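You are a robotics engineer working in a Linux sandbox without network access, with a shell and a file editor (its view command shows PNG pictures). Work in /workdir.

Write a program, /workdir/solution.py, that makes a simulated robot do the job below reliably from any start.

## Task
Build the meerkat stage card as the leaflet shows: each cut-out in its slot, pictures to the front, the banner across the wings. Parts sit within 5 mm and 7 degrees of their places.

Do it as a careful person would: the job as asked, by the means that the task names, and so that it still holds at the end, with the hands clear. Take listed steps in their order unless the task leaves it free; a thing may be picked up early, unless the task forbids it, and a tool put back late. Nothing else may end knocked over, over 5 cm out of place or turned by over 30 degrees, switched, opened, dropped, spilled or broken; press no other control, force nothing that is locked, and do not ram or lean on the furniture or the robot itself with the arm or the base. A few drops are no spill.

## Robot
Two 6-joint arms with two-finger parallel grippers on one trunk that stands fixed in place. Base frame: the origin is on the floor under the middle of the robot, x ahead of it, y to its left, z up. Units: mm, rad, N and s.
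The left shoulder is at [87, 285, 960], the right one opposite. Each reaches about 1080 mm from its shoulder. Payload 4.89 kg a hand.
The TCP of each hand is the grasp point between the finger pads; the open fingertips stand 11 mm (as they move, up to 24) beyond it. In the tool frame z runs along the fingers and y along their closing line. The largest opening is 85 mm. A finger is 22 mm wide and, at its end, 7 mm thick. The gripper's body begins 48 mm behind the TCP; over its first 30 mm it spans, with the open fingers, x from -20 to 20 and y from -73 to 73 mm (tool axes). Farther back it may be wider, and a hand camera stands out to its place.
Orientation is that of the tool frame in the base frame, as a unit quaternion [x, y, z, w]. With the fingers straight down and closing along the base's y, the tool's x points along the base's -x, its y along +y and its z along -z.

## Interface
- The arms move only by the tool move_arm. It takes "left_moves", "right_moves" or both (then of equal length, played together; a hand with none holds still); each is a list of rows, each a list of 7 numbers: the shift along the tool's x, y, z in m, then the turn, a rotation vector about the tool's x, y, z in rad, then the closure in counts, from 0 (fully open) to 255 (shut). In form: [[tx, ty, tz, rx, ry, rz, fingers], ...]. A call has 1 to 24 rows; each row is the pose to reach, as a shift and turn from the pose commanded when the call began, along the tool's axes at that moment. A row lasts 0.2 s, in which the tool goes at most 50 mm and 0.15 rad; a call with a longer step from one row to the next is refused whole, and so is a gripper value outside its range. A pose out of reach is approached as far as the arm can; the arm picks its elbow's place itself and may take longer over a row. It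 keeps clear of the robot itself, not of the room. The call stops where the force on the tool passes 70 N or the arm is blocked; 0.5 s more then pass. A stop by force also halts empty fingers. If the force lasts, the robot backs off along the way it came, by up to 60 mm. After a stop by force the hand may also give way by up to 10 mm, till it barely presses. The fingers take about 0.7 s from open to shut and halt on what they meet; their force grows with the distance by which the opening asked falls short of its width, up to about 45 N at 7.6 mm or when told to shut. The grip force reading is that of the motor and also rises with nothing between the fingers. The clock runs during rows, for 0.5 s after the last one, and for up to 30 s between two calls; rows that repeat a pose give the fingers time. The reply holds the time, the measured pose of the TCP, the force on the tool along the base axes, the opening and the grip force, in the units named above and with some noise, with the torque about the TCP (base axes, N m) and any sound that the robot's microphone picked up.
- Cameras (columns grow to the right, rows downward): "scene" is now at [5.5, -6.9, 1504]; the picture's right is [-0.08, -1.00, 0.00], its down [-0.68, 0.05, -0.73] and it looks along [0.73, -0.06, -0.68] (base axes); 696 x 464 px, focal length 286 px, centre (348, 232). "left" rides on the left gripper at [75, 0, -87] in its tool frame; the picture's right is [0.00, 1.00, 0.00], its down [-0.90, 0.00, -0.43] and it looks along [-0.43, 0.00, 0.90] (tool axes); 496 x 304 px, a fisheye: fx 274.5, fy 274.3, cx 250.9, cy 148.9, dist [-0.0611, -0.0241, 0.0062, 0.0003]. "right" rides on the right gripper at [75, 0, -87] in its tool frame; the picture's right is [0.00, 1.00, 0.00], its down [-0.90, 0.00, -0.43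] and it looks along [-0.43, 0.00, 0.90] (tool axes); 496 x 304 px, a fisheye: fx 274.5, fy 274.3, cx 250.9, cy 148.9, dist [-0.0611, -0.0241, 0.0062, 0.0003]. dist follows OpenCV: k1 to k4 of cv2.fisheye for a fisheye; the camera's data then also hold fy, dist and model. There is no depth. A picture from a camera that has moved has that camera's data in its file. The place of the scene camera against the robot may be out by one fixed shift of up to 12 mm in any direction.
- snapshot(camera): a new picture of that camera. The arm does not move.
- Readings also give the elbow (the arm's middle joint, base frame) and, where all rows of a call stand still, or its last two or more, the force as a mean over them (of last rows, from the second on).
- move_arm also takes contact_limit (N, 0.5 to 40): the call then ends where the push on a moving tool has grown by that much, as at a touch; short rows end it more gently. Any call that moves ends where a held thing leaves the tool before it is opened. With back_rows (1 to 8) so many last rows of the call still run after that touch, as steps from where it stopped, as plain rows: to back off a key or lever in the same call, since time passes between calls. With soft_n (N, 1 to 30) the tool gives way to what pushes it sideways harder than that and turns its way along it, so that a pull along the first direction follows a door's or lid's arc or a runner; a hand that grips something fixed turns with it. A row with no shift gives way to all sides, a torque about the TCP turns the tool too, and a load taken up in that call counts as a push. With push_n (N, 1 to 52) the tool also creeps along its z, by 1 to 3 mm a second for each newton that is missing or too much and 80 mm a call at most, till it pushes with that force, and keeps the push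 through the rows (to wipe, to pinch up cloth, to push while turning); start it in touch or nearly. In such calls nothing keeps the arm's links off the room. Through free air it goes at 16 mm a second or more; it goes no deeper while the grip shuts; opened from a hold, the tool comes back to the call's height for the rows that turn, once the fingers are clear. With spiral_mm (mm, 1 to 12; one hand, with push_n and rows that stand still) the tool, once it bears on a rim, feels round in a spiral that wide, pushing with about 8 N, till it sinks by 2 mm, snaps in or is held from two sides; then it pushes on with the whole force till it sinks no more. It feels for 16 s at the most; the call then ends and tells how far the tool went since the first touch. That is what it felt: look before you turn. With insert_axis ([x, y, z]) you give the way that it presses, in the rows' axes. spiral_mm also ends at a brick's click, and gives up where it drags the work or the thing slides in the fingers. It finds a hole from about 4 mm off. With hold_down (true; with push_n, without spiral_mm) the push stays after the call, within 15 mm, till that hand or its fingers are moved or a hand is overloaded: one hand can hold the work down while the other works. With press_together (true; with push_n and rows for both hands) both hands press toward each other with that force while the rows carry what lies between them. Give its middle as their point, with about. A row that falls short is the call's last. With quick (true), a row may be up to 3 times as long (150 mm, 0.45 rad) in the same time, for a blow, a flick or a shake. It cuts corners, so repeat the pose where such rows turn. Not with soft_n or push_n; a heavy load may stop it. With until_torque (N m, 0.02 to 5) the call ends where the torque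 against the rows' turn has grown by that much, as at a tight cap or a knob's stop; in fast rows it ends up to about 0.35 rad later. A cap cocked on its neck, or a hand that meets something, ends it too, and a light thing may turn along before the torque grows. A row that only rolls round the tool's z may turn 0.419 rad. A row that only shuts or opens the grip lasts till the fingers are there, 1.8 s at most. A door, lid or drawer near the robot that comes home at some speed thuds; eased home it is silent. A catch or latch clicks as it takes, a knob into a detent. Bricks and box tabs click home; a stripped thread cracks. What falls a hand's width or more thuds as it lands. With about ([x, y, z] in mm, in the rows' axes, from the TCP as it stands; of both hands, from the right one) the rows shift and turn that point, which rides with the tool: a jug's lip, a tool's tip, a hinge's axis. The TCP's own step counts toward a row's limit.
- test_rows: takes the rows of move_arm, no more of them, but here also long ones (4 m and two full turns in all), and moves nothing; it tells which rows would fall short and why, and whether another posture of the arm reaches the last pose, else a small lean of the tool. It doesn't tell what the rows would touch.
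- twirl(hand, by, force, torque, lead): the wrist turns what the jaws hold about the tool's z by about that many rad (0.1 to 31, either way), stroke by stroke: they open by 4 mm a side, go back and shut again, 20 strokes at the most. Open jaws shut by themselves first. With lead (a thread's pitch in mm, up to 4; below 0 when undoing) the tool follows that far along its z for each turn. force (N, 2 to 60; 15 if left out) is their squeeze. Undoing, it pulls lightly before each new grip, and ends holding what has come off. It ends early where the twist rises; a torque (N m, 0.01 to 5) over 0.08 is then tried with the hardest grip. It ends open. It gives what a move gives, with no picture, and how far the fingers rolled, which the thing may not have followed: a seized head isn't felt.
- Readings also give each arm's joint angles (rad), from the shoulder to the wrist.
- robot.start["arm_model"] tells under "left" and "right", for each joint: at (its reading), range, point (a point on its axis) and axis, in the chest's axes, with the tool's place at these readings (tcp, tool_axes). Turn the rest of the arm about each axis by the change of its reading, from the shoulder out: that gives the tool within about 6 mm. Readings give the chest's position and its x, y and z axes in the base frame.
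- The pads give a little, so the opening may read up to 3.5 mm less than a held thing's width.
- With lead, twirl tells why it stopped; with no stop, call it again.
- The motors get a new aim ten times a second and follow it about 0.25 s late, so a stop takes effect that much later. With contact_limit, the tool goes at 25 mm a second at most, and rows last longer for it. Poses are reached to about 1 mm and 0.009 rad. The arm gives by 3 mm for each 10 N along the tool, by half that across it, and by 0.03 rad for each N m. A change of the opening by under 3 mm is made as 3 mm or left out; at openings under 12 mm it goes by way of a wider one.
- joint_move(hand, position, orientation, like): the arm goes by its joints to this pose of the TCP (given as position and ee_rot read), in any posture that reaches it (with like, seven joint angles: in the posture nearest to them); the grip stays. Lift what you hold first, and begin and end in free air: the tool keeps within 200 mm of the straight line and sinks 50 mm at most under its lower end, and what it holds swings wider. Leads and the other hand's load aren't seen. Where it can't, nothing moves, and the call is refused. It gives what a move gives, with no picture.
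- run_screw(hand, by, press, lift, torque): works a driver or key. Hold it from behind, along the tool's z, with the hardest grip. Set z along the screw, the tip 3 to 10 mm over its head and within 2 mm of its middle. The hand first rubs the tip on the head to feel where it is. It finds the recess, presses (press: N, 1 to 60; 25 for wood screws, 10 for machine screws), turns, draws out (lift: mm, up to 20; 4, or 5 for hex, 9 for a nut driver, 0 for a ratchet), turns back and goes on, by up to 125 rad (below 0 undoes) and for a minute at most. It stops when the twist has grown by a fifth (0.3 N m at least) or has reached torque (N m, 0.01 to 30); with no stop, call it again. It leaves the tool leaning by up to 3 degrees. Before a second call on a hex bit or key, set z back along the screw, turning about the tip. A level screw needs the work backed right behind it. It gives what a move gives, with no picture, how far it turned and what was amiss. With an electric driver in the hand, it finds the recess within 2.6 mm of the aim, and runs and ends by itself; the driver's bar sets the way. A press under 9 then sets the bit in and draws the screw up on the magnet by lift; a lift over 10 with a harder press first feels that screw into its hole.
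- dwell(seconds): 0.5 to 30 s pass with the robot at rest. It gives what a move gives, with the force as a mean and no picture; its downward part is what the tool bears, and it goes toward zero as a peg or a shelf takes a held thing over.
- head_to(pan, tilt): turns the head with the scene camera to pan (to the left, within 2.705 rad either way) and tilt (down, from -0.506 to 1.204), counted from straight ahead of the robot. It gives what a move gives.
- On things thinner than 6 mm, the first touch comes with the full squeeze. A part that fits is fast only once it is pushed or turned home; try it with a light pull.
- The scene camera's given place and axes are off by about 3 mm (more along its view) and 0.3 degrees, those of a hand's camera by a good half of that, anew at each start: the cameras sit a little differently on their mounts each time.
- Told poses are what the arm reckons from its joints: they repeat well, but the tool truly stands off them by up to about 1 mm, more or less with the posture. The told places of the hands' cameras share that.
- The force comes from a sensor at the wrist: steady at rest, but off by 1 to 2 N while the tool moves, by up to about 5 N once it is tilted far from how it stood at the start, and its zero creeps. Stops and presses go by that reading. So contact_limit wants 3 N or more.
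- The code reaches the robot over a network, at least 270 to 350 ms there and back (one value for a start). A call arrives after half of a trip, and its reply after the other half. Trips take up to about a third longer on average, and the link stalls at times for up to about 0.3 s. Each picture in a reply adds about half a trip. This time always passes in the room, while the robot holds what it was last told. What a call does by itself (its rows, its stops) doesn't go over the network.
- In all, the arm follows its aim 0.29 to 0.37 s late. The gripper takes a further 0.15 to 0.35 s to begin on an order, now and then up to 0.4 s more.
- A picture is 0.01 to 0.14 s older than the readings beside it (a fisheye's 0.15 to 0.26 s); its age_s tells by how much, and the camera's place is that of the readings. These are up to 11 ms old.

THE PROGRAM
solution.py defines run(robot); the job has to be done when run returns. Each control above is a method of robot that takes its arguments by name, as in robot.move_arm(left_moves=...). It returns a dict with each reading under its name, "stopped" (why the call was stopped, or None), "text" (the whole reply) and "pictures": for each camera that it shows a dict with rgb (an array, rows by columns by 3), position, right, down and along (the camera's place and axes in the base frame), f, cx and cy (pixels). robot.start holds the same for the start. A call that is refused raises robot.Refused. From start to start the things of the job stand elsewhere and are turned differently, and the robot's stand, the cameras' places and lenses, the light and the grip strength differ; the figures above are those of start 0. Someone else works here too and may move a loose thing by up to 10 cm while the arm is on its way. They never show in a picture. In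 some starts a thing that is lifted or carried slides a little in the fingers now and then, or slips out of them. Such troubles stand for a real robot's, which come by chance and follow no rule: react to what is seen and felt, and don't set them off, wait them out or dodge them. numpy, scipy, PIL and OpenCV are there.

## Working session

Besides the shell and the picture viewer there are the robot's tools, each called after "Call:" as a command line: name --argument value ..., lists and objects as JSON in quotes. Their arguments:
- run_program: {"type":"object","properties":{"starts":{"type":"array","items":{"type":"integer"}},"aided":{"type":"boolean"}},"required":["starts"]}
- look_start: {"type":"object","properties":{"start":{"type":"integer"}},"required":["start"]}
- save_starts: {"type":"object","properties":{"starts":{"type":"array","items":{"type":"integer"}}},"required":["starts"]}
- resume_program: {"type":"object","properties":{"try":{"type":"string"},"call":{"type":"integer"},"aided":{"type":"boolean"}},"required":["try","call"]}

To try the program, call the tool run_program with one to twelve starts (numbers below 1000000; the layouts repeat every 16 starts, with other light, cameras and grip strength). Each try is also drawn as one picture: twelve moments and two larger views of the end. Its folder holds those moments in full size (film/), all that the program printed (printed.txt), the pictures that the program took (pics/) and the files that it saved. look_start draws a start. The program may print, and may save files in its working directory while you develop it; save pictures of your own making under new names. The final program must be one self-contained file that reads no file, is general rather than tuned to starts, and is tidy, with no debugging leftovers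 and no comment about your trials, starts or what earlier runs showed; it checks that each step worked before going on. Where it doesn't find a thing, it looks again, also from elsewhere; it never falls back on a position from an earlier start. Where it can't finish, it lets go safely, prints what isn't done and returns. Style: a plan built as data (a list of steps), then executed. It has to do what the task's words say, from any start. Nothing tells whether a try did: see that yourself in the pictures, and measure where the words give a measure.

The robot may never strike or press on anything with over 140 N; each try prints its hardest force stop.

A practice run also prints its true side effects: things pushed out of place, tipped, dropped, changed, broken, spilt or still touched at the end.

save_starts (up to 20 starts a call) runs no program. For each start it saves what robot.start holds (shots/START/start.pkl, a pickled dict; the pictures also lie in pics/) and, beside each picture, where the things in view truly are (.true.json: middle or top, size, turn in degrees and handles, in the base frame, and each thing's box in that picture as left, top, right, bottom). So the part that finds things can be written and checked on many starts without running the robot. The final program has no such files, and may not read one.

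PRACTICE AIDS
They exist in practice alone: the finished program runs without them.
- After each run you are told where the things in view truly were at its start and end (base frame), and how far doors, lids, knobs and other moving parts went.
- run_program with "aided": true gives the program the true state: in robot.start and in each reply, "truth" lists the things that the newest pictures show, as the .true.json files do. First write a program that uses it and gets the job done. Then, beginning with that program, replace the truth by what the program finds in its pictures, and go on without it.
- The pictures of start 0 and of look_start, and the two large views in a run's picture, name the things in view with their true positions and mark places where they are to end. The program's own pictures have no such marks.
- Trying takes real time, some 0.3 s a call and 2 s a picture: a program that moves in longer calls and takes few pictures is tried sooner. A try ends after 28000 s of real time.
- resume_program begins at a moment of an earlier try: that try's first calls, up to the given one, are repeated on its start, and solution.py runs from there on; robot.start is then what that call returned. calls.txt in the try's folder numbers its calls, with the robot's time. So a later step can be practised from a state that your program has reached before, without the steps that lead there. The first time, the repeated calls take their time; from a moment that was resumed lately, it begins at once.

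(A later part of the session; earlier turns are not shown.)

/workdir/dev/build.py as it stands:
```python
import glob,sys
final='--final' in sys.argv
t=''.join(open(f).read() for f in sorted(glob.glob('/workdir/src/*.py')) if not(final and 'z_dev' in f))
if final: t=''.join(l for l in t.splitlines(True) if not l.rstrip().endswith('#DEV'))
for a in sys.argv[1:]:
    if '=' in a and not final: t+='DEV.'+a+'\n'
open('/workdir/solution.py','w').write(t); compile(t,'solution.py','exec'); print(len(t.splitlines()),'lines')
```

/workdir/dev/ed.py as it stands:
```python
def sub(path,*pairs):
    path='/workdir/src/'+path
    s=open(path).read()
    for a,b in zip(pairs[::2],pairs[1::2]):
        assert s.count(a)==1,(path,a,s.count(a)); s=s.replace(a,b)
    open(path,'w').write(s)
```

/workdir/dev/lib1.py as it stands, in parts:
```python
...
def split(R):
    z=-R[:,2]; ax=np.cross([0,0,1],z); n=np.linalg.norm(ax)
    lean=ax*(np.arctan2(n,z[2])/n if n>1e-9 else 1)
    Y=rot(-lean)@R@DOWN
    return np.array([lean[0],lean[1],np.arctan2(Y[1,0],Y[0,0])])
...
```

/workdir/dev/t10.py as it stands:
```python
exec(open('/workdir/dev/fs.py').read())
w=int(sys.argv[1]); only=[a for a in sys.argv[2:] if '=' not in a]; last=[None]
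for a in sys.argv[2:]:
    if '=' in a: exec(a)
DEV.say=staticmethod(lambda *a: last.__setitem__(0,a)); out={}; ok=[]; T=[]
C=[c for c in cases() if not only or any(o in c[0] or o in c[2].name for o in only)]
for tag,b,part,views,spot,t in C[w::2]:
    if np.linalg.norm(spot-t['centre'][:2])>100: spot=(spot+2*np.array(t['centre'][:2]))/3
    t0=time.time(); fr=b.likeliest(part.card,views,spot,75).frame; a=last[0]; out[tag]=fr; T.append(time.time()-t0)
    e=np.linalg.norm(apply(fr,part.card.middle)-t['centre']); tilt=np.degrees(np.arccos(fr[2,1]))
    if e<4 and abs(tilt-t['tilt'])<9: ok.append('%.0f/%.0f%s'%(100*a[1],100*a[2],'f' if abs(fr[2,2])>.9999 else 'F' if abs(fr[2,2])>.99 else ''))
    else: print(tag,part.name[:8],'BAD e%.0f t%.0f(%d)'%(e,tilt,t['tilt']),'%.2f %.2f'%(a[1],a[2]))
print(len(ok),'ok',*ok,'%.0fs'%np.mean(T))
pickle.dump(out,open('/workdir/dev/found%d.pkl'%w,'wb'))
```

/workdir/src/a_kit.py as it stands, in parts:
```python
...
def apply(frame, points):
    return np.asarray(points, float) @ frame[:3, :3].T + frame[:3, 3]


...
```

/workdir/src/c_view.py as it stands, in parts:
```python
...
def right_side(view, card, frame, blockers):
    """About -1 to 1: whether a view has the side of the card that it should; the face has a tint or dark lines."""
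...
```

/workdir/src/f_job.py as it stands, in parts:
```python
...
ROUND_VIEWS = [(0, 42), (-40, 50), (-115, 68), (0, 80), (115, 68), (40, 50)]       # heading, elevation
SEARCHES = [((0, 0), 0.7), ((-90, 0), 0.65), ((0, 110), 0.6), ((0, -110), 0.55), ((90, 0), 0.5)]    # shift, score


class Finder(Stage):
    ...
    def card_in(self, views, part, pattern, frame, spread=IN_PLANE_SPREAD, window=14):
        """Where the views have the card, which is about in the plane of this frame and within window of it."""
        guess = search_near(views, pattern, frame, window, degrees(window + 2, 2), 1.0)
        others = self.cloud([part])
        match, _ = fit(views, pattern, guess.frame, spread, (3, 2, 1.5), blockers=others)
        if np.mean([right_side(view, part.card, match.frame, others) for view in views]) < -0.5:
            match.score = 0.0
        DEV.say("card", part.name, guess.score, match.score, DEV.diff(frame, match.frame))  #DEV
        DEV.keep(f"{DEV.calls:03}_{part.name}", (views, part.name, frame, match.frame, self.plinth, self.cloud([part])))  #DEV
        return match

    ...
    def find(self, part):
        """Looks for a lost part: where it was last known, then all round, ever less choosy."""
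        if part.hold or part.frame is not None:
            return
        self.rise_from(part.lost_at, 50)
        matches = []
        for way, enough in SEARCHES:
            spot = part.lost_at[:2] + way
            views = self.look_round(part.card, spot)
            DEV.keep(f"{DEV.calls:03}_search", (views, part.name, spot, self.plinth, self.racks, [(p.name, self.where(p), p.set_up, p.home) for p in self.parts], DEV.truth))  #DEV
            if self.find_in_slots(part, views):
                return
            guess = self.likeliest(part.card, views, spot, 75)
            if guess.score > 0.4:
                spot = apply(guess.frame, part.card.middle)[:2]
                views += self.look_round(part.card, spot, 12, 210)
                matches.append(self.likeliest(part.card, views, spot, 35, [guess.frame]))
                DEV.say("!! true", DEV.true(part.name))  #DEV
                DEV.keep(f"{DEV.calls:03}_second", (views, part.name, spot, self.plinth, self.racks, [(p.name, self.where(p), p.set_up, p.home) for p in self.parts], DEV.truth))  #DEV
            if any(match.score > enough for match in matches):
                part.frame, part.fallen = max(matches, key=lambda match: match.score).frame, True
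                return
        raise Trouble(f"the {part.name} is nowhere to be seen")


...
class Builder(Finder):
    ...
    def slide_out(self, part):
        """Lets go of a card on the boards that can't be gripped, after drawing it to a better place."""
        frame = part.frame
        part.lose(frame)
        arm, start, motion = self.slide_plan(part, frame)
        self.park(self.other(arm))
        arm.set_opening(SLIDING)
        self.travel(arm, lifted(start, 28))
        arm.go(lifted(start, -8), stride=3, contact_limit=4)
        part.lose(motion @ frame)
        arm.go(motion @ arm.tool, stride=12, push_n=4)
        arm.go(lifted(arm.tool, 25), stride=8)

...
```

```bash
cd /workdir && cat src/a_kit.py src/b_card.py
```

```text
"""Builds the meerkat stage card.

The plinth, the racks and the cut-outs are found by matching their outlines in
the pictures.  A plan of steps in the leaflet's order is then made and carried
out.  One hand carries a cut-out and sees it edge-on over its slot, the other
looks at its face; the last fraction of a millimetre is found by feel.

Units are mm, rad and N.  Poses are 4 x 4 matrices.  A flat thing's own frame
has u to the right, v up its face and n out of its face; a cut-out's origin is
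in the middle of its shoulders, the plinth's and a rack's in the middle of the top.
"""
from collections import defaultdict
from contextlib import suppress
from dataclasses import dataclass, field, replace
from functools import cached_property, partial
from itertools import count, islice, product

import cv2
import numpy as np
from scipy.ndimage import gaussian_filter1d
from scipy.spatial.transform import Rotation


# ------------------------------------------------------------------ the kit

def mirrored(half):
    return [(-u, v) for u, v in half] + [(u, v) for u, v in half[::-1] if u]


@dataclass
class Shape:
    tab: float              # width of the tab
    tint: tuple             # log(red / green), log(blue / green), against the plinth's top
    figure: list            # outline of the coloured figure, clockwise
    margin: float = 0.0     # white card around the figure
    plain: bool = False     # its cut edges have about the colour of its face
    two_faced: bool = False  # its back looks like its face


THICKNESS = 3.0
TAB_DEPTH = 14.0
WING_NOTCH = 16.0
SHAPES = {
    "sky": Shape(90, (-0.30, 0.36), mirrored([(95, 0), (95, 106), (93, 110), (89, 112)])),
    "sun": Shape(16, (0.13, -0.78), mirrored([
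        (13, 0), (13, 7), (6, 7), (6, 52), (13, 55), (19, 61), (22.3, 68.5), (23, 75), (21.5, 82),
        (17, 89.5), (11, 94), (4, 96.7)])),
    "high dune": Shape(44, (0.34, -0.43), [
        (-45, 0), (-45, 40), (-40, 45), (-32, 49.5), (-22, 52), (-12, 50.5), (-2, 46), (10, 39),
        (22, 30), (34, 22.5), (45, 17.5), (45, 0)]),
    "low dune": Shape(38, (0.30, 0.08), [
        (-45, 0), (-45, 15.5), (-30, 21.5), (-15, 30), (0, 37), (10, 40), (22, 41.3), (34, 39),
        (45, 33), (45, 0)]),
    "tree": Shape(22, (-0.40, -0.33), [
        (-2, -1), (-1.5, 15), (-2, 30), (-5, 42), (-10, 54), (-16, 62), (-31, 62.3), (-33.5, 64.5),
        (-32, 69), (-22, 76), (-10, 80.5), (2, 81.7), (14, 80), (25, 74.5), (32, 68), (33.5, 64.5),
        (31, 62.3), (17, 62), (10, 52), (5, 40), (3, 30), (3.5, 15), (2, -1)], 2.5),
    "termite mound": Shape(26, (0.61, -0.08), [
        (-20.5, 0), (-21.3, 13), (-19, 20), (-12, 27.5), (-8.5, 33), (-7.7, 40), (-7.5, 52),
        (-5, 57.5), (0, 60), (3, 58.5), (4, 54), (4, 42), (6, 39.8), (12, 41), (14.5, 40),
        (15.5, 34), (14.5, 12), (15.5, 7.5), (21, 7), (21, 0)]),
    "trotting meerkat": Shape(30, (0.18, -0.19), [
        (-11.5, 3), (-8, 7), (-7.5, 12), (-11, 18), (-18, 22), (-20.5, 25.5), (-19, 27.5),
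        (-10, 29.7), (-5, 28), (-3, 24), (8, 25), (13, 24), (16.5, 29), (17.5, 38), (15.5, 46.5),
        (17.5, 48.5), (20.3, 44), (20.3, 32), (19, 24), (16.5, 18), (17.5, 4), (11, 3), (12, 8),
        (9, 12.5), (-2, 12.5), (-4, 7), (-8, 3)], 2.5),
    "standing meerkat": Shape(24, (0.18, -0.19), [
        (-19, 3), (-19, 8), (-16.5, 16), (-14, 26), (-13, 38), (-10, 50), (-6, 58), (-6, 64),
        (-7.5, 69), (-5, 73.5), (0, 75), (7, 72), (12, 71.5), (13, 68.5), (10, 65.5), (5, 63.5),
        (6, 55), (11, 49), (13.5, 43), (11, 40.5), (8, 42), (7, 30), (3.5, 23), (9, 19), (16, 15),
        (18.7, 9), (17, 3.5), (12, 2), (0, 3.7), (-14, 2.3)], 2.5),
    "meerkat pup": Shape(19, (0.18, -0.19), [
        (-14.3, 3), (-13, 8), (-8.5, 12.5), (-7.5, 20), (-6, 28), (-11, 34), (-10.5, 37), (-3, 37),
        (3, 35), (5.3, 30.5), (4.5, 26), (6.5, 13), (12, 8), (14, 3.5), (12, 2.5), (0, 3.3)], 2.5),
    "grass": Shape(28, (-0.17, -0.30), mirrored([
        (21, 0), (21, 7), (18, 13.5), (13.5, 18.5), (7, 20), (0, 22)])),
    "boulder": Shape(20, (-0.02, 0.13), mirrored([
        (18.5, 0), (18.2, 7), (15.5, 13), (11, 18), (5.5, 21), (0, 21.7)]), plain=True),
    "aloe": Shape(14, (-0.49, 0.10), mirrored([
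        (15, 0), (15, 10), (18, 13), (18, 16.5), (15, 19), (11.5, 20), (12, 26), (9, 28), (4, 28),
        (2.5, 32), (0, 33)])),
    "wing": Shape(30, (0.22, 0.71), mirrored([
        (21, 0), (16, 104), (12, 120), (5, 120), (2, 116), (2, 104)]), plain=True, two_faced=True),
    "banner": Shape(0, (-0.02, 0.11), mirrored([
        (105.5, -14), (107.5, -9), (107.5, 0), (112.5, 0), (112.5, -9), (114.5, -14), (124, -14),
        (124, 24)]), plain=True),
}

# The leaflet, in its order: the shape, its place on the plinth (u, v, height) and its turn.
LEAFLET = [
    ("sky", (0, 78, 0), 0), ("sun", (48, 50, 0), 0),
    ("high dune", (-48, 22, 0), 0), ("low dune", (48, 22, 0), 0),
    ("termite mound", (68, -6, 0), 0), ("tree", (-58, -6, 0), 0),
    ("trotting meerkat", (-56, -34, 0), 0), ("meerkat pup", (46, -34, 0), 0),
    ("standing meerkat", (0, -34, 0), 0),
    ("boulder", (-24, -64, 0), 0), ("aloe", (22, -64, 0), 0),
    ("grass", (-70, -64, 0), 0), ("grass", (70, -64, 0), 0),
    ("wing", (-110, -64, 0), np.pi / 2), ("wing", (110, -64, 0), -np.pi / 2),
    ("banner", (0, -64, 104), 0),
]
PLINTH_SIZE = (250, 190)
SLOT_BORDER = 3.0           # the printed frame of a slot stands out this far at its ends
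RACK_SIZES = [(232, 272), (272, 165)]
BOARD_HEIGHT = 18.0
SHEET_SIZE = (422, 302)     # the leaflet's, which stands behind the plinth
SHEET_SLOPE = np.radians(60)
RACK_TINT = (0.10, -0.12)
PLINTH_TINT = (0.09, -0.21)
BACK_TINT = (-0.01, 0.07)    # of bare card


# ----------------------------------------------------------------- geometry

UP = np.array([0.0, 0.0, 1.0])
NOTHING = np.zeros((0, 3))


def unit(vectors):
    return vectors / np.linalg.norm(vectors, axis=-1, keepdims=True)


def turn(vector):
    return Rotation.from_rotvec(vector).as_matrix()


def turn_of(matrix):
    return Rotation.from_matrix(matrix[:3, :3]).as_rotvec()


def pose(position=(0, 0, 0), axes=np.eye(3)):
    result = np.eye(4)
    result[:3, :3], result[:3, 3] = axes, position
    return result


def shift(u=0.0, v=0.0, n=0.0, angle=0.0):
    """A shift along a frame's axes with a turn about the third."""
    return pose((u, v, n), turn((0, 0, angle)))


def small_move(x):
    """Three shifts in mm and three turns in mrad, as a pose."""
    return pose(x[:3], turn(np.asarray(x[3:6]) / 1000))


HALF_TURNS = turn(np.pi * np.eye(4, 3))     # about each axis, and none


def inverse(frame):
    return pose(-frame[:3, :3].T @ frame[:3, 3], frame[:3, :3].T)


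def apply(frame, points):
    return np.asarray(points, float) @ frame[:3, :3].T + frame[:3, 3]


def lifted(frame, height):
    return pose(height * UP) @ frame


def upright(u, v, height=0.0, angle=0.0):
    """A card standing on a level top, in the frame of that top."""
    return shift(u, v, height, angle) @ pose(axes=turn((np.pi / 2, 0, 0)))


def flat(points, n=0.0):
    return np.column_stack([points, np.broadcast_to(n, len(points))])


def rectangle(width, height, u=0.0, v=0.0):
    return [(u + a * width / 2, v + b * height / 2) for a, b in ((-1, -1), (-1, 1), (1, 1), (1, -1))]


def lattice(width, height):
    return flat(list(product(*[np.linspace(-a / 2, a / 2, round(a / 5)) for a in (width, height)])))


def edge_points(polygon, spacing, closed=True, inset=0.0):
    """Points along a clockwise outline, with their outward normals."""
    corners = np.array(polygon, float)
    points, normals = [], []
    for a, b in list(zip(corners, np.roll(corners, -1, 0)))[:None if closed else -1]:
        length = np.linalg.norm(b - a)
        along = (b - a) / length
        number = max(1, round((length - 2 * inset) / spacing))
        for k in range(number):
            points.append(a + along * (inset + (length - 2 * inset) * (k + 0.5) / number))
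            normals.append((-along[1], along[0]))
    return np.array(points), np.array(normals)


# ----------------------------------------------------------------- patterns

@dataclass
class Pattern:
    """What a flat thing looks like, in its own frame."""
    points: np.ndarray      # on its edges
    normals: np.ndarray     # outward, at these points
    inner: np.ndarray       # points that have its tint
    tint: tuple
    front: float = 0.0      # how far its face lies before its origin
    rim: np.ndarray = False  # the points where a cut edge in view adds to the outline
    dark: np.ndarray = False  # the points that lie on a dark line instead of an edge

    def seen_from(self, eye):
        """The edges in space; where a cut edge shows, the outline is that of the far face."""
        far = self.rim & (((eye[:2] - self.points) * self.normals).sum(1) > 0)
        return flat(self.points, np.where(far, -1, 1) * np.sign(eye[2]) * self.front)


def board_pattern(size, tint, slots=()):
    """A board's outline, with the middle lines of its slots and the ends of their printed frames."""
    edges, lines = [edge_points(rectangle(*size), 6, inset=2)], []
    for length, place in slots:
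        def stroke(*ends):
            return edge_points(apply(place, flat(ends))[:, :2], 3, closed=False, inset=2)

        end = length / 2 + SLOT_BORDER
        edges += [stroke((-end, -5), (-end, 5)), stroke((end, 5), (end, -5))]
        lines.append(stroke((-length / 2, 0), (length / 2, 0)))
    points, normals = map(np.vstack, zip(*edges, *lines))
    inner, _ = edge_points(rectangle(size[0] - 14, size[1] - 14), 20)
    return Pattern(points, normals, inner, tint, dark=np.arange(len(points)) >= sum(len(p) for p, _ in edges))


def plinth_pattern(empty):
    """The plinth with these entries of the leaflet still to be filled."""
    return board_pattern(PLINTH_SIZE, (0, 0), [(SHAPES[name].tab, shift(*place, angle))
                                               for name, place, angle in empty if SHAPES[name].tab])


BARE_PLINTH = board_pattern(PLINTH_SIZE, (0, 0))
PLINTH = plinth_pattern(LEAFLET)
RACKS = [board_pattern(size, RACK_TINT) for size in RACK_SIZES]
SHEET = board_pattern(SHEET_SIZE, BACK_TINT)
SHEET_ON_FOOT = pose(axes=turn((SHEET_SLOPE, 0, 0))) @ shift(v=SHEET_SIZE[1] / 2)


class Card:
    """What follows from a cut-out's shape: its area, its patterns and its grips."""
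    CORNER = np.array([-130.0, -20.0])      # of the area's image, which has 2 pixels a mm

    def __init__(self, shape):
        self.shape = shape
        figure = np.array(shape.figure, float)
        self.area = coloured = self._filled(figure)
        if shape.margin:
            foot = max(shape.tab / 2 + 4, np.abs(figure[figure[:, 1] < 10, 0]).max() + shape.margin)
            self.area = cv2.dilate(coloured, cv2.getStructuringElement(cv2.MORPH_ELLIPSE, (11, 11)))
            self.area[:40] = 0
            self.area |= self._filled(rectangle(2 * foot, 7, 0, 3.5))
        inner = self._cells(cv2.erode(coloured, np.ones((7, 7), np.uint8)), 2)
        inner = inner[inner[:, 1] > 3]
        inner = inner[::max(1, len(inner) // 40)]
        points, normals = edge_points(figure, max(1.5, cv2.arcLength(np.float32(figure), True) / 130))
        rim = np.full(len(points), shape.plain)

        def pattern(keep):
            return Pattern(points[keep], normals[keep], inner, shape.tint, THICKNESS / 2, rim[keep])

        self.standing = pattern(points[:, 1] > -0.1)
        if shape.tab:
            self.area = self.area | self._filled(rectangle(shape.tab, TAB_DEPTH, 0, -TAB_DEPTH / 2))
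            corners = rectangle(shape.tab, TAB_DEPTH, 0, -TAB_DEPTH / 2)
            for k, spacing in ((0, 0.6), (2, 0.6), (3, 2.0)):
                side = edge_points([corners[k], corners[(k + 1) % 4]], spacing, closed=False, inset=2)
                points, normals = np.vstack([points, side[0]]), np.vstack([normals, side[1]])
                rim = np.append(rim, np.ones(len(side[0]), bool))
        self.whole = pattern((np.abs(points[:, 1]) > 0.1) | (np.abs(points[:, 0]) > shape.tab / 2 + 1))
        self.cells = self._cells(self.area, 2)
        inside = self._cells(cv2.erode(self.area, np.ones((13, 13), np.uint8)), 1)
        self.inside = flat(inside[::1 + len(inside) // 1500])
        contour = cv2.findContours(self.area, cv2.RETR_EXTERNAL, cv2.CHAIN_APPROX_NONE)[0][0][:, 0]
        self.contour = contour / 2 + self.CORNER
        corners = cv2.approxPolyDP(np.float32(self.contour[::-1]), 0.6, True)[:, 0]
        points, normals = edge_points(corners, max(1.5, cv2.arcLength(corners, True) / 130))
        self.outline = Pattern(points, normals, inner, shape.tint if shape.two_faced else BACK_TINT,
                               THICKNESS / 2, True)
        self.cloud = flat(np.vstack([self._cells(self.area, 5), self.contour[::6]]))
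        self.low, self.high = self.contour.min(0), self.contour.max(0)
        self.middle, self.size = np.append((self.low + self.high) / 2, 0), np.max(self.high - self.low)
        self.box = (self.middle[None], flat([(self.high - self.low) / 2], THICKNESS / 2))

    def _filled(self, polygon):
        image = np.zeros((300, 520), np.uint8)
        return cv2.fillPoly(image, [np.int32(np.round((np.array(polygon) - self.CORNER) * 2))], 1)

    def _cells(self, image, spacing):
        rows, columns = np.nonzero(image[::2 * spacing, ::2 * spacing])
        return np.column_stack([columns, rows]) * spacing + self.CORNER

    def half_turns(self, frame):
        return [frame @ pose(self.middle, axes) @ pose(-self.middle) for axes in HALF_TURNS]

    def shows_face(self, camera, frame, margin=0.0):
        before = apply(inverse(frame), camera[:3, 3])[2]
        return (abs(before) if self.shape.two_faced else before) > margin

    def side_toward(self, camera, frame):
        return self.whole if self.shows_face(camera, frame) else self.outline

    def _face_grips(self, leans, areas, spacing, camera_sides):
        """Ways to take it by its faces: (merit, tool pose in the card's frame, width held)."""
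        for lean in np.radians(leans):
            back, side = np.array([-np.sin(lean), np.cos(lean)]), np.array([np.cos(lean), np.sin(lean)])
            across, height = self.cells @ side, self.cells @ back
            for middle in np.arange(across.min() + 3, across.max() - 3, spacing * max(1, np.ptp(across) / 63)):
                strip = np.sort(height[np.abs(across - middle) <= PAD_WIDTH / 2])[::-1]
                for area in areas:
                    if len(strip) <= area // 4:
                        break
                    tip = strip[area // 4]
                    if strip[0] - tip > 30 or height[np.abs(across - middle) < 45].max() - tip > 70:
                        break
                    tips = middle * side + tip * back
                    lever = abs((tips + 6 * back)[0])
                    merit = 2 * np.log(area / 300) - 1.5 * min(abs(lean), 1.25) - lever / 25
                    for camera_side in camera_sides(lean):
                        axes = tool_axes(np.append(camera_side * side, 0), np.append(-back, 0))
                        yield merit, pose(np.append(tips + tip_depth(THICKNESS) * back, 0), axes), THICKNESS

    def _edge_grips(self):
        """The same for two opposite edges, with the open fingertips poised just short of them."""
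        for angle in np.radians(np.arange(0, 180, 10)):
            closing, side = np.array([np.cos(angle), np.sin(angle)]), np.array([-np.sin(angle), np.cos(angle)])
            span, across = self.contour @ closing, self.contour @ side
            for middle in np.linspace(across.min() - 3, across.max() + 3, int(min(np.ptp(across) / 4 + 3, 28))):
                pad, near = (np.abs(across - middle) <= PAD_WIDTH / 2 + margin for margin in (0, 3))
                low, high = span[pad].min(), span[pad].max()
                contacts = [across[pad & (np.abs(span - end) < 0.7)] for end in (low, high)]
                overlap = min(map(max, contacts)) - max(map(min, contacts))
                if high - low > WIDE - PLAY - 4 or np.ptp(span[near]) > high - low + 1 or overlap < 0:
                    continue
                merit = min(overlap, 12) / 8 - abs(middle - self.cells.mean(0) @ side) / 40 - 4
                tips = np.append(middle * side + (low + high) / 2 * closing, 0)
                for face, camera_side, tilt in product((1, -1), (1, -1), (0, 0.5, -0.5)):
                    axes = tool_axes(np.append(camera_side * side, 0), face * UP) @ turn((0, tilt, 0))
                    poised = shift(n=-POISE - tip_depth(high - low + PLAY))
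                    yield merit - abs(tilt), pose(tips, axes) @ poised, high - low

    @cached_property
    def grips(self):
        """For the card upright, the best first; a leaning hand has its camera on the upper side."""
        grips = self._face_grips(range(-70, 71, 10), (130, 200, 300, 450), 3,
                                 lambda lean: (1, -1) if abs(lean) < 0.3 else (np.sign(lean),))
        return sorted(grips, key=lambda entry: -entry[0])

    @cached_property
    def grips_all_round(self):
        grips = self._face_grips(range(-180, 180, 20), (130, 300), 6, lambda lean: (1, -1))
        return sorted([*grips, *self._edge_grips()], key=lambda entry: -entry[0])


CARDS = {name: Card(shape) for name, shape in SHAPES.items()}


# ------------------------------------------------------- the hand and the arm

PLAY = 10.0                                 # the fingers open this much wider than what they go round
POISE = 2.5                                 # before a grip on edges, the tips wait this far from the card's middle
WIDE, SLIDING, SCOOPING, NARROW, SHUT = 85.0, 36.0, 20.0, THICKNESS + PLAY, 0.0
PAD_WIDTH = 22.0
CAMERA = pose((75, 0, -87), turn((0, -np.radians(25.5), 0)) @ turn((0, 0, np.pi / 2)))
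FINGERS_DOWN = np.diag([-1.0, 1.0, -1.0])


def tool_axes(x, z):
    return np.column_stack([x, np.cross(z, x), z])


def tip_depth(gap):
    """How far the fingertips stand beyond the TCP: they swing on links."""
    return np.sqrt(57.5 ** 2 - (gap / 2 - 5.5) ** 2) - 33.2


def scoop(side):
    """Tips a grip on the faces about the card's edge, with one finger passing close under it."""
    edge = shift(n=tip_depth(THICKNESS) - 12)
    return edge @ pose(axes=turn((side * np.radians(31), 0, 0))) @ shift(v=side * 5.5) @ inverse(edge)


def hand_boxes(gap):
    """The hand as boxes in the tool frame: their middles and half sizes."""
    pad, tip = gap / 2, tip_depth(gap)
    swing = np.radians(39 - 46 * gap / WIDE)
    crank = np.array([30.6 + 31.7 * np.cos(swing), -83.5 + 31.7 * np.sin(swing)])
    knuckle, hinge = np.array([pad + 25.5, tip - 51]), np.array([pad + 7.5, tip - 44.5])
    half = [((0, pad + 3.7, tip - 4), (11, 3.7, 4)), ((0, pad + 6.3, tip - 24), (11, 6.3, 17))]
    for a, b, width, thickness in ((hinge, knuckle, 13, 4.5), (knuckle, crank, 13, 4.5),
                                   (hinge, (13, -77), 19.5, 6), (crank, (30, -84), 14, 6)):
        half += [((0, *point), (width, thickness, 5)) for point in np.linspace(a, b, 5)]
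    boxes = half + [((x, -y, z), size) for (x, y, z), size in half]
    boxes += [((0, 0, -80), (19, 43, 15)), ((0, 0, -122), (39, 43, 34)), ((0, 0, -230), (58, 58, 76)),
              ((-42, 0, -104), (15, 18, 20)), ((66, 0, -98), (30, 20, 22))]
    return tuple(np.array(column, float) for column in zip(*boxes))


def hand_cloud(tool, gap):
    """Points all over the hand, in the frame in which the tool pose is given."""
    points = []
    for middle, half in zip(*hand_boxes(gap)):
        sizes = np.ceil(2 * half / (6 if half.min() < 18 else 18)).astype(int) + 1
        grid = np.stack(np.meshgrid(*[np.linspace(-1, 1, size) for size in sizes]), -1).reshape(-1, 3)
        points.append(middle + half * grid[np.abs(grid).max(1) == 1])
    return apply(tool, np.vstack(points))


def clearance(frame, boxes, points, floor=-np.inf):
    """The least distance of boxes, given in a frame, from the points and from a level floor."""
    middles, halves = boxes
    least = min(40, (apply(frame, middles)[:, 2] - halves @ np.abs(frame[2, :3])).min() - floor)
    local = apply(inverse(frame), points)
    local = local[((local > (middles - halves).min(0) - least) & (local < (middles + halves).max(0) + least)).all(1)]
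    if not len(local):
        return least
    squares = sum(np.maximum(np.abs(local[:, k, None] - middles[:, k]) - halves[:, k], 0) ** 2 for k in range(3))
    return min(least, np.sqrt(squares.min()))


def attitude(tool):
    """A tool's lean from straight down (a level rotation vector) and its roll."""
    axis = np.cross(UP, -tool[:3, 2])
    lean = axis / np.sinc(np.arccos(np.clip(-tool[2, 2], -1, 1)) / np.pi)
    rest = turn(-lean) @ tool[:3, :3] @ FINGERS_DOWN
    return np.array([lean[0], lean[1], np.arctan2(rest[1, 0], rest[0, 0])])


def line(start, goal, stride):
    """Tool poses from start (left out) to goal; the roll never passes half a turn."""
    a, b = attitude(start), attitude(goal)
    way = goal[:3, 3] - start[:3, 3]
    rows = np.ceil(max(np.linalg.norm(way) / stride, (np.linalg.norm((b - a)[:2]) + abs(b[2] - a[2])) / 0.13, 1))
    poses = []
    for share in np.arange(1, rows + 1) / rows:
        x, y, roll = a + share * (b - a)
        poses.append(pose(start[:3, 3] + share * way, turn((x, y, 0)) @ turn((0, 0, roll)) @ FINGERS_DOWN))
    return poses


def looking_at(target, heading, elevation, distance):
    """The tool pose from which the hand's camera looks at a point."""
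    along = turn((0, 0, np.radians(heading))) @ turn((0, np.radians(elevation), 0))
    camera = pose(target - distance * along[:, 0], along[:, [1, 2, 0]])
    return camera @ inverse(CAMERA)


class Linkage:
    """Where an arm's joints are for a tool pose, by the arm's model."""

    def __init__(self, start, side):
        model = start["arm_model"][side]
        point, across = np.array(model["point"]), np.array(model["axis"][1])
        fingers = np.array(model["tool_axes"][2])
        wrist = point[6] + fingers * ((point[5] - point[6]) @ fingers)
        self.base = point[0] + start["chest position"]
        self.offset = (wrist - point[0]) @ across
        self.upper, self.fore = (np.linalg.norm(np.cross(point[b] - point[a], across)) for a, b in ((1, 3), (3, 4)))
        self.inset = (wrist - point[4]) @ across
        self.knuckle = np.linalg.norm(wrist - point[5])
        self.hand = np.linalg.norm(model["tcp"] - wrist)

    def _wrist(self, tool):
        """The wrist's two crossings of axes, from the shoulder, and the elbow's axis; None near a singularity."""
        wrist = tool[:3, 3] - self.hand * tool[:3, 2] - self.base
        if np.hypot(*wrist[:2]) < 1.5 * abs(self.offset) or abs(attitude(tool)[2]) > np.radians(130):
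            return None
        heading = np.arctan2(wrist[1], wrist[0]) - np.arcsin(self.offset / np.hypot(*wrist[:2]))
        across = np.array([-np.sin(heading), np.cos(heading), 0.0])
        knuckle = np.cross(tool[:3, 2], across)
        if np.linalg.norm(knuckle) < 0.3:
            return None
        return wrist, wrist - self.knuckle * knuckle / np.linalg.norm(knuckle), across

    def reach(self, tool):
        """How far the pose lies within the arm's reach."""
        if self._wrist(tool) is None:
            return -np.inf
        _, knuckle, across = self._wrist(tool)
        return self.upper + self.fore - np.linalg.norm(knuckle - self.offset * across)

    def spine(self, tool):
        """Points along the middles of the links and the joints' housings, from the hand's root to the elbow."""
        if self._wrist(tool) is None:
            return apply(tool, [(0, 0, -self.hand)])
        wrist, knuckle, across = self._wrist(tool)
        end = knuckle - self.offset * across
        span = np.linalg.norm(end)
        rise = np.arccos(np.clip((span ** 2 + self.upper ** 2 - self.fore ** 2) / (2 * span * self.upper), -1, 1))
        elbow = turn(-rise * across) @ end * self.upper / span + (self.offset - self.inset) * across
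        cuff = knuckle - self.inset * across
        links = [(wrist + 100 * tool[:3, 2], wrist - 40 * tool[:3, 2]), (wrist, 1.5 * knuckle - 0.5 * wrist),
                 (knuckle, 1.3 * cuff - 0.3 * knuckle), (cuff, elbow)]
        return self.base + np.vstack([np.linspace(a, b, 10) for a, b in links])
```

```bash
cd /workdir && for d in runs/02[0-7]*; do awk -v d=$d '/slipped|missed|stand in its|nowhere|get at/{f=3} f&&/\] card/{print d, $0; f--} /== /{f=0}' $d/dev.txt; done | awk '{ for(i=1;i<=NF;i++) if ($i ~ /^\[-?[0-9]|^\[$/ && i>4) {k=i;break}; if ($(k-1)>0.55) print }' | cut -c1-160 | head -50; cat dev/t13.py | head -60
```

```text
runs/021_start65 [222 592s] card termite mound 1.02 0.91 [-0.99  0.65 -0.13  0.    0.   -1.38]
runs/021_start69 [260 646s] card trotting meerkat 0.8 0.92 [ 1.16  0.19  0.48  0.   -0.   -5.9 ]
runs/021_start69 [343 866s] card meerkat pup 0.87 0.89 [ 0.95  0.6   0.08  0.    0.   24.98]
runs/021_start69 [503 1297s] card standing meerkat 0.26 0.56 [-13.53  -6.45   0.1    0.     0.   235.06]
runs/021_start69 [724 1881s] card banner 0.62 0.56 [ -1.53 -23.3    0.23  -0.    -0.    -2.11]
runs/021_start70 [102 238s] card high dune 0.95 0.92 [-0.43 -0.58  0.07 -0.   -0.    0.39]
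runs/021_start73 [331 878s] card trotting meerkat 0.84 0.9 [-1.53  0.42 -0.19 -0.   -0.   -7.52]
runs/021_start73 [650 1723s] card banner 0.69 0.57 [ -9.65 -23.72  -0.03  -0.     0.     1.82]
runs/022_start80 [179 428s] card tree 0.96 0.93 [-0.58  0.8  -0.02  0.    0.    3.08]
runs/022_start80 [216 525s] card trotting meerkat 0.06 0.56 [ -26.84   21.77   -0.      0.      0.   -265.59]
runs/022_start80 [767 1736s] card boulder 0.9 0.85 [ 0.54  1.   -0.38 -0.    0.   69.93]
runs/022_start89 [224 572s] card trotting meerkat 0.8 0.91 [ -0.85   0.52   0.55   0.    -0.   -10.86]
runs/026_start208 [74 169s] card sky 0.4 0.71 [  -9.63   10.71   -0.28  -72.39    2.53 -104.05]
runs/026_start212 [71 166s] card sky 0.65 0.92 [-1.52 -0.13 -1.11 -0.87 -0.    1.  ]
runs/026_start217 [74 169s] card sky 0.41 0.81 [ -16.76   10.07   -0.45  -71.4     3.74 -111.64]
runs/027_start208 [74 171s] card sky 0.41 0.65 [-12.18  11.73  -0.65 -65.15   2.28 -94.7 ]
runs/027_start212 [105 282s] card sky 0.05 0.96 [-38.38   0.81   0.02   0.14  -0.   -66.28]
exec(open('/workdir/dev/fs.py').read())
F={**pickle.load(open('dev/found0.pkl','rb')),**pickle.load(open('dev/found1.pkl','rb'))}
w=int(sys.argv[1])
for tag,b,part,views,spot,t in list(cases())[w::2]:
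    if sys.argv[2:] and not any(o in tag for o in sys.argv[2:]): continue
    fr=F[tag]; part.frame=fr; part.fallen=True; t0=time.time()
    if np.linalg.norm(apply(fr,part.card.middle)-t['centre'])>6: continue
    try:
        h=b.rescue_hold(part); tool=fr@h.grip; t1=time.time(); ar=b.arm_room(h.arm,tool,b.surroundings(part))
        part.take(h); h.arm.gap=h.width; n=0
        try:
            while not b.serving(part,[h],[b.goal(part)]) and n<5:
                h=b.next_hold(part); n+=1; m0=part.hold if n==1 else m0; part.take(h); h.arm.gap=3
        except NoWay: n='NOCHAIN'
        if n in (0,'NOCHAIN'): m0=h
        s='w%.0f t%.0f m%.1f a%.0f >%s'%(m0.width,np.degrees(np.arccos(min(1,-tool[2,2]))),m0.merit,ar,n)
    except NoWay as e: s='NOWAY'
    print(tag[4:],part.name[:5],'s%.0f'%np.degrees(np.arccos(min(1,abs(fr[2,2])))),s,'%.0fs'%(time.time()-t0),end=' | ',flush=True)awk: fatal: cannot open file `runs/023_start100/dev.txt' for reading: No such file or directory
awk: fatal: cannot open file `runs/023_start101/dev.txt' for reading: No such file or directory
awk: fatal: cannot open file `runs/023_start102/dev.txt' for reading: No such file or directory
awk: fatal: cannot open file `runs/023_start105/dev.txt' for reading: No such file or directory
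```

```bash
cd /workdir && python3 - <<'E'
import glob,re
rows=[]
for f in sorted(glob.glob('runs/0*/dev.txt')):
    if int(f.split('/')[1][:3])<14: continue
    for l in open(f):
        m=re.search(r'\] card (.*?) (\S+) (\S+) \[([^\]]*)\]$',l.strip())
        if m: rows.append((float(m[2]),float(m[3]),m[1],f.split('/')[1],l.split(']')[0],[round(float(x)) for x in m[4].split()]))
print(len(rows))
for r in sorted(r for r in rows if r[1]>=0.5 and r[0]<0.35): print(r)
E
```

```text
1329
(-0.14, 0.55, 'wing', '022_start84', '[1185 3448s', [13, 8, 0, 0, 0, 286])
(-0.11, 0.51, 'tree', '021_start73', '[209 541s', [-40, 15, 0, 0, 0, -325])
(-0.07, 0.56, 'aloe', '019_start58', '[499 1258s', [7, 0, 0, 0, 0, 129])
(-0.04, 0.57, 'aloe', '019_start58', '[375 947s', [-7, 1, 0, 0, 0, -96])
(0.05, 0.96, 'sky', '027_start212', '[105 282s', [-38, 1, 0, 0, 0, -66])
(0.06, 0.56, 'trotting meerkat', '022_start80', '[216 525s', [-27, 22, 0, 0, 0, -266])
(0.07, 0.55, 'aloe', '022_start80', '[829 1900s', [14, -9, 0, 0, 0, 108])
(0.1, 0.61, 'aloe', '022_start80', '[826 1896s', [-20, 14, 0, 0, 0, -106])
(0.11, 0.61, 'aloe', '022_start80', '[823 1893s', [-17, 10, 0, 0, 0, 23])
(0.12, 0.53, 'sky', '027_start212', '[367 1169s', [32, -3, 0, -7, 0, -21])
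(0.15, 0.5, 'sky', '027_start212', '[149 418s', [-34, 7, 0, 13, -1, -137])
(0.15, 0.51, 'aloe', '022_start80', '[820 1889s', [-25, 18, 0, 0, 0, 199])
(0.16, 0.51, 'sky', '026_start208', '[192 588s', [-12, 3, 0, -18, 1, -81])
(0.22, 0.5, 'standing meerkat', '021_start69', '[584 1529s', [-13, -7, 0, 0, 0, 293])
(0.22, 0.51, 'aloe', '022_start80', '[834 1912s', [3, 10, 0, 0, 0, -90])
(0.24, 0.52, 'standing meerkat', '021_start69', '[446 1144s', [-12, -6, 0, 0, 0, 245])
(0.25, 0.51, 'standing meerkat', '021_start69', '[560 1461s', [-13, -6, 0, 0, 0, 283])
(0.26, 0.56, 'standing meerkat', '021_start69', '[503 1297s', [-14, -6, 0, 0, 0, 235])
(0.28, 0.54, 'aloe', '022_start80', '[855 1970s', [-1, -5, 0, 0, 0, -36])
(0.28, 0.63, 'aloe', '022_start80', '[834 1912s', [10, 11, 0, 0, 0, 929])
(0.29, 0.5, 'standing meerkat', '021_start69', '[479 1231s', [-13, -7, 0, 0, 0, 244])
(0.31, 0.5, 'standing meerkat', '021_start69', '[536 1394s', [-19, 2, 0, 0, 0, 83])
(0.32, 0.57, 'aloe', '022_start80', '[829 1900s', [47, -33, 0, 0, 0, 148])
(0.34, 0.83, 'sky', '026_start217', '[110 294s', [-17, 10, 0, -66, 3, -113])
```

```bash
cd /workdir && python3 - <<'E'
import glob,re
rows=[]
for f in sorted(glob.glob('runs/0*/dev.txt')):
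    if int(f.split('/')[1][:3])<14: continue
    for l in open(f):
        m=re.search(r'\] card (.*?) (\S+) (\S+) \[([^\]]*)\]$',l.strip())
        if m: rows.append((float(m[2]),float(m[3]),m[1],f.split('/')[1],l.split(']')[0],[round(float(x)) for x in m[4].split()]))
good=[r for r in rows if r[1]>=0.4 and abs(r[5][0])<4 and abs(r[5][1])<4 and abs(r[5][5])<80]
print(len(good))
for r in sorted(good)[:12]: print(r)
print()
for r in sorted(good,key=lambda r:r[1])[:12]: print(r)
E
cat dev/tt.sh; cat dev/fs.py | head -50
```

```text
889
(-0.17, 0.4, 'sun', '019_start61', '[121 298s', [3, -3, 0, 0, 0, -57])
(-0.15, 0.41, 'wing', '018_start54', '[406 993s', [1, 3, 0, -3, -10, 29])
(-0.11, 0.42, 'wing', '022_start84', '[1259 3705s', [-3, -2, 0, 0, 0, 44])
(0.36, 0.81, 'aloe', '019_start56', '[225 540s', [1, 1, 0, 0, 0, 18])
(0.36, 0.88, 'aloe', '018_start52', '[344 810s', [0, 0, 0, 0, 0, 1])
(0.36, 0.9, 'standing meerkat', '022_start80', '[338 884s', [0, 0, 0, 0, 0, -21])
(0.39, 0.9, 'aloe', '018_start48', '[237 573s', [0, 1, 0, 0, 0, -9])
(0.39, 0.93, 'aloe', '022_start86', '[388 1060s', [0, 1, 0, 0, 0, 14])
(0.4, 0.49, 'boulder', '022_start80', '[767 1736s', [-2, 3, 0, 0, 0, 9])
(0.4, 0.8, 'aloe', '017_start40', '[232 556s', [0, 0, 0, 0, 0, 6])
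(0.4, 0.91, 'aloe', '024_start96', '[379 1046s', [1, 1, 0, 0, 0, -6])
(0.41, 0.75, 'aloe', '021_start65', '[370 991s', [1, 1, 0, 0, 0, 12])

(-0.17, 0.4, 'sun', '019_start61', '[121 298s', [3, -3, 0, 0, 0, -57])
(-0.15, 0.41, 'wing', '018_start54', '[406 993s', [1, 3, 0, -3, -10, 29])
(-0.11, 0.42, 'wing', '022_start84', '[1259 3705s', [-3, -2, 0, 0, 0, 44])
(0.82, 0.45, 'wing', '018_start54', '[445 1086s', [1, 1, 0, 0, 0, -17])
(1.05, 0.45, 'termite mound', '022_start86', '[224 605s', [0, -1, 0, 0, 0, -7])
(0.74, 0.46, 'termite mound', '018_start54', '[140 334s', [0, 0, 0, 0, 0, 12])
(0.86, 0.47, 'termite mound', '014_start4', '[142 362s', [0, 1, 0, 0, 0, 6])
(1.03, 0.47, 'wing', '015_start4', '[222 553s', [0, 0, 0, 0, 0, 14])
(0.79, 0.47, 'tree', '022_start84', '[306 881s', [-1, 2, -1, 15, -6, -13])
(0.71, 0.48, 'banner', '021_start69', '[779 2036s', [0, 0, 0, 0, 0, -5])
(0.4, 0.49, 'boulder', '022_start80', '[767 1736s', [-2, 3, 0, 0, 0, 9])
(0.49, 0.49, 'sky', '024_start107', '[95 247s', [1, -1, 0, 0, 0, 0])
cd /workdir; export OMP_NUM_THREADS=1 OPENBLAS_NUM_THREADS=1
(python3 dev/t10.py 0 "$@" > /tmp/a0 2>&1 & python3 dev/t10.py 1 "$@" > /tmp/a1 2>&1; wait); cat /tmp/a0 /tmp/a1
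# finder test set: list of cases with a Builder restored
exec(open('/workdir/dev/ld.py').read())
exec([l for l in open('/workdir/dev/dry.py') if l.startswith('NOM')][0])
class RB: start=pickle.load(open('/workdir/shots/0/start.pkl','rb'))
DEV.say=staticmethod(lambda *a:None); DEV.keep=staticmethod(lambda *a:None); DEV.write=staticmethod(lambda *a:None)
def restore(pl,racks,parts):
    b=Builder(RB); b.plinth,b.racks,b.level=pl,racks,pl[2,3]; used={}
    for p,e in zip(b.parts,parts):
        p.frame,p.set_up=e[1],e[2]
        k=used[p.name]=used.get(p.name,-1)+1; x,y=NOM[p.name][k]
        p.home=e[3] if len(e)>3 else shift(x+pl[0,3]-820,y+pl[1,3],pl[2,3],-np.pi/2)@upright(0,0)
    for a in b.arms: a.tool=a.rest
    return b
def leaflet_of(run,pl):
    f='/workdir/runs/%s/leaflet.npy'%run
    if not glob.glob(f):
        b=Builder(RB); views=[View(loadpic(sorted(glob.glob('/workdir/runs/%s/pics/*scene.png'%run))[-1]),white=PLINTH_TINT)]
        g=Sweep(views,shift(angle=-np.pi/2),(-550,350),(550,1250),5,np.arange(700,800,20)).best(BARE_PLINTH,degrees(10,5))
        b.plinth=fit(views,BARE_PLINTH,g.frame,(10,10,20,0,0,50),(3,2,1.5))[0].frame
        np.save(f,pl@inverse(b.plinth)@b.leaflet_in(views))
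    return np.load(f)
KEY={'sky':'sky','high dune':'high','low dune':'low dune','trotting meerkat':'trott','standing meerkat':'standing','meerkat pup':'pup'}
def truth_of(tr,name,spot):
    c=[x for x in (tr or []) if KEY.get(name,name) in x['name']]
    if not c: return None
    x=min(c,key=lambda x:np.linalg.norm(np.array(list(x.values())[1][:2])-spot[:2])); return x
def cases(pats=('016*/k_drop*','01[89]*/k_*_search','02[01]*/k_*_search','022*[69]/k_*_search','022*80/k_2[01]*_search','022*84/k_08*_search','02[3-9]*/k_*_search','0[3-9]*/k_*_search'),every=False):
    seen=set()
    for pat in pats:
        for f in sorted(glob.glob('/workdir/runs/%s.pkl'%pat)):
            run=f.split('/')[3]; key=f.split('/k_')[1][:-4]; d=kept(run,key)
            if 'drop' in key:
                views,k,lost,pl,racks,parts,tr=d; name=parts[k][0]; spot=lost[:2,3]
            else:
                views,name,spot,pl,racks,parts,tr=d; k=[i for i,e in enumerate(parts) if e[0]==name and e[1] is None][0]
            b=restore(pl,racks,parts); b.leaflet=leaflet_of(run,pl); t=truth_of(tr,name,spot)
            if t is not None:
                m=np.array(t['centre']); 
                if np.linalg.norm(m[:2]-b.parts[k].home[:2,3])<5 or np.linalg.norm(m[:2]-b.goal(b.parts[k])[:2,3])<5: continue
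                sig=(run,name,tuple(np.round(m/12)))
                if sig in seen and not every: continue
                seen.add(sig)
            yield run[:3]+'_'+run[9:]+'_'+key[:3].replace('dro',key[4:]),b,b.parts[k],views,spot,t
```

```bash
cd /workdir && python3 - <<'E'
exec(open('dev/ed.py').read())
sub('src/f_job.py',
"""SEARCHES = [((0, 0), 0.7), ((-90, 0), 0.65), ((0, 110), 0.6), ((0, -110), 0.55), ((90, 0), 0.5)]    # shift, score
""",
"""NEAR_SEARCHES = [(0, 0), (-90, 0), (0, 110), (0, -110), (90, 0)]    # from where a part was last known
FAR_SEARCHES = [(0, 0, 0), (0, -150, 0)]                            # in the plinth's frame
""",
"""        matches = []
        for way, enough in SEARCHES:
            spot = part.lost_at[:2] + way
            views""",
"""        spots, matches = [*part.lost_at[:2] + NEAR_SEARCHES, *apply(self.plinth, FAR_SEARCHES)[:, :2]], []
        for spot, enough in zip(spots, np.linspace(0.7, 0.52, len(spots))):
            views""",
"""        if np.mean([right_side(view, part.card, match.frame, others) for view in views]) < -0.5:
""",
"""        if guess.score < 0.15 or np.mean([right_side(view, part.card, match.frame, others) for view in views]) < -0.5:
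""",
'''"""Lets go of a card on the boards that can't be gripped, after drawing it to a better place."""''',
'''"""Draws a card that can't be gripped where it lies to a better place, with the fingertips on it."""''')
E
python3 dev/build.py && cat dev/t10.py && bash dev/tt.sh 016_24_02 021_69_364
```

```text
1920 lines
exec(open('/workdir/dev/fs.py').read())
w=int(sys.argv[1]); only=[a for a in sys.argv[2:] if '=' not in a]; last=[None]
for a in sys.argv[2:]:
    if '=' in a: exec(a)
DEV.say=staticmethod(lambda *a: last.__setitem__(0,a)); out={}; ok=[]; T=[]
C=[c for c in cases() if not only or any(o in c[0] or o in c[2].name for o in only)]
for tag,b,part,views,spot,t in C[w::2]:
    if np.linalg.norm(spot-t['centre'][:2])>100: spot=(spot+2*np.array(t['centre'][:2]))/3
    t0=time.time(); fr=b.likeliest(part.card,views,spot,75).frame; a=last[0]; out[tag]=fr; T.append(time.time()-t0)
    e=np.linalg.norm(apply(fr,part.card.middle)-t['centre']); tilt=np.degrees(np.arccos(fr[2,1]))
    if e<4 and abs(tilt-t['tilt'])<9: ok.append('%.0f/%.0f%s'%(100*a[1],100*a[2],'f' if abs(fr[2,2])>.9999 else 'F' if abs(fr[2,2])>.99 else ''))
    else: print(tag,part.name[:8],'BAD e%.0f t%.0f(%d)'%(e,tilt,t['tilt']),'%.2f %.2f'%(a[1],a[2]))
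print(len(ok),'ok',*ok,'%.0fs'%np.mean(T))
pickle.dump(out,open('/workdir/dev/found%d.pkl'%w,'wb'))
016_24_02 high dun BAD e13 t147(0) 0.38 0.53
0 ok 10s
021_69_364 standing BAD e107 t102(16) 0.46 0.02
0 ok 12sTraceback (most recent call last):
  File "<stdin>", line 2, in <module>
  File "<string>", line 3, in sub
FileNotFoundError: [Errno 2] No such file or directory: '/workdir/src/src/f_job.py'
```

```bash
cd /workdir && python3 - <<'E'
exec(open('dev/ed.py').read())
sub('f_job.py',
"""SEARCHES = [((0, 0), 0.7), ((-90, 0), 0.65), ((0, 110), 0.6), ((0, -110), 0.55), ((90, 0), 0.5)]    # shift, score
""",
"""NEAR_SEARCHES = [(0, 0), (-90, 0), (0, 110), (0, -110), (90, 0)]    # from where a part was last known
FAR_SEARCHES = [(0, 0, 0), (0, -150, 0)]                            # in the plinth's frame
""",
"""        matches = []
        for way, enough in SEARCHES:
            spot = part.lost_at[:2] + way
            views""",
"""        spots, matches = [*part.lost_at[:2] + NEAR_SEARCHES, *apply(self.plinth, FAR_SEARCHES)[:, :2]], []
        for spot, enough in zip(spots, np.linspace(0.7, 0.52, len(spots))):
            views""",
"""        if np.mean([right_side(view, part.card, match.frame, others) for view in views]) < -0.5:
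""",
"""        if guess.score < 0.15 or np.mean([right_side(view, part.card, match.frame, others) for view in views]) < -0.5:
""",
'''"""Lets go of a card on the boards that can't be gripped, after drawing it to a better place."""''',
'''"""Draws a card that can't be gripped where it lies to a better place, with the fingertips on it."""''')
E
python3 dev/build.py; cat dev/v3.py | head -30; ls runs/016_start24/ runs/021_start69 | grep k_ | head -40
```

```text
1920 lines
# python3 dev/v3.py run key [key...] : crops of kept search views round the truth
exec(open('/workdir/dev/fs.py').read())
rows=[]
for a in sys.argv[1:]:
    run,key,*H=a.split(':'); H=int(H[0]) if H else 90
    views,name,spot,pl,racks,parts,tr=kept(run+'*',key+'*'); t=truth_of(tr,name,spot); c=np.array(t['centre'],float) if t else np.r_[spot,760]
    row=[]
    for v in views[:6]:
        q=np.int32(np.clip(v.pixels(c),(H,H),(496-H,304-H)))
        row.append(cv2.resize(np.uint8(v.image[q[1]-H:q[1]+H,q[0]-H:q[0]+H])[::-1,::-1],(240,240),interpolation=cv2.INTER_CUBIC))
    while len(row)<6: row.append(row[0]*0)
    rows.append(np.hstack(row))
save('a',np.vstack(rows))
k_060_plinth.pkl
k_061_plinth.pkl
k_061_sky.pkl
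k_066_plinth.pkl
k_066_sky.pkl
k_074_plinth.pkl
k_075_plinth.pkl
k_075_sun.pkl
k_080_plinth.pkl
k_080_sun.pkl
k_111_plinth.pkl
k_112_low_dune.pkl
k_112_plinth.pkl
k_119_low_dune.pkl
k_119_plinth.pkl
k_129_plinth.pkl
k_130_plinth.pkl
k_130_termite_mound.pkl
k_135_plinth.pkl
k_135_termite_mound.pkl
k_166_plinth.pkl
k_167_plinth.pkl
k_167_trotting_meerkat.pkl
k_174_plinth.pkl
k_174_trotting_meerkat.pkl
k_182_plinth.pkl
k_183_meerkat_pup.pkl
k_183_plinth.pkl
k_188_meerkat_pup.pkl
k_188_plinth.pkl
k_216_plinth.pkl
k_217_boulder.pkl
k_217_plinth.pkl
k_222_boulder.pkl
k_222_plinth.pkl
k_256_plinth.pkl
k_257_grass.pkl
k_257_plinth.pkl
k_264_grass.pkl
k_264_plinth.pkl
```

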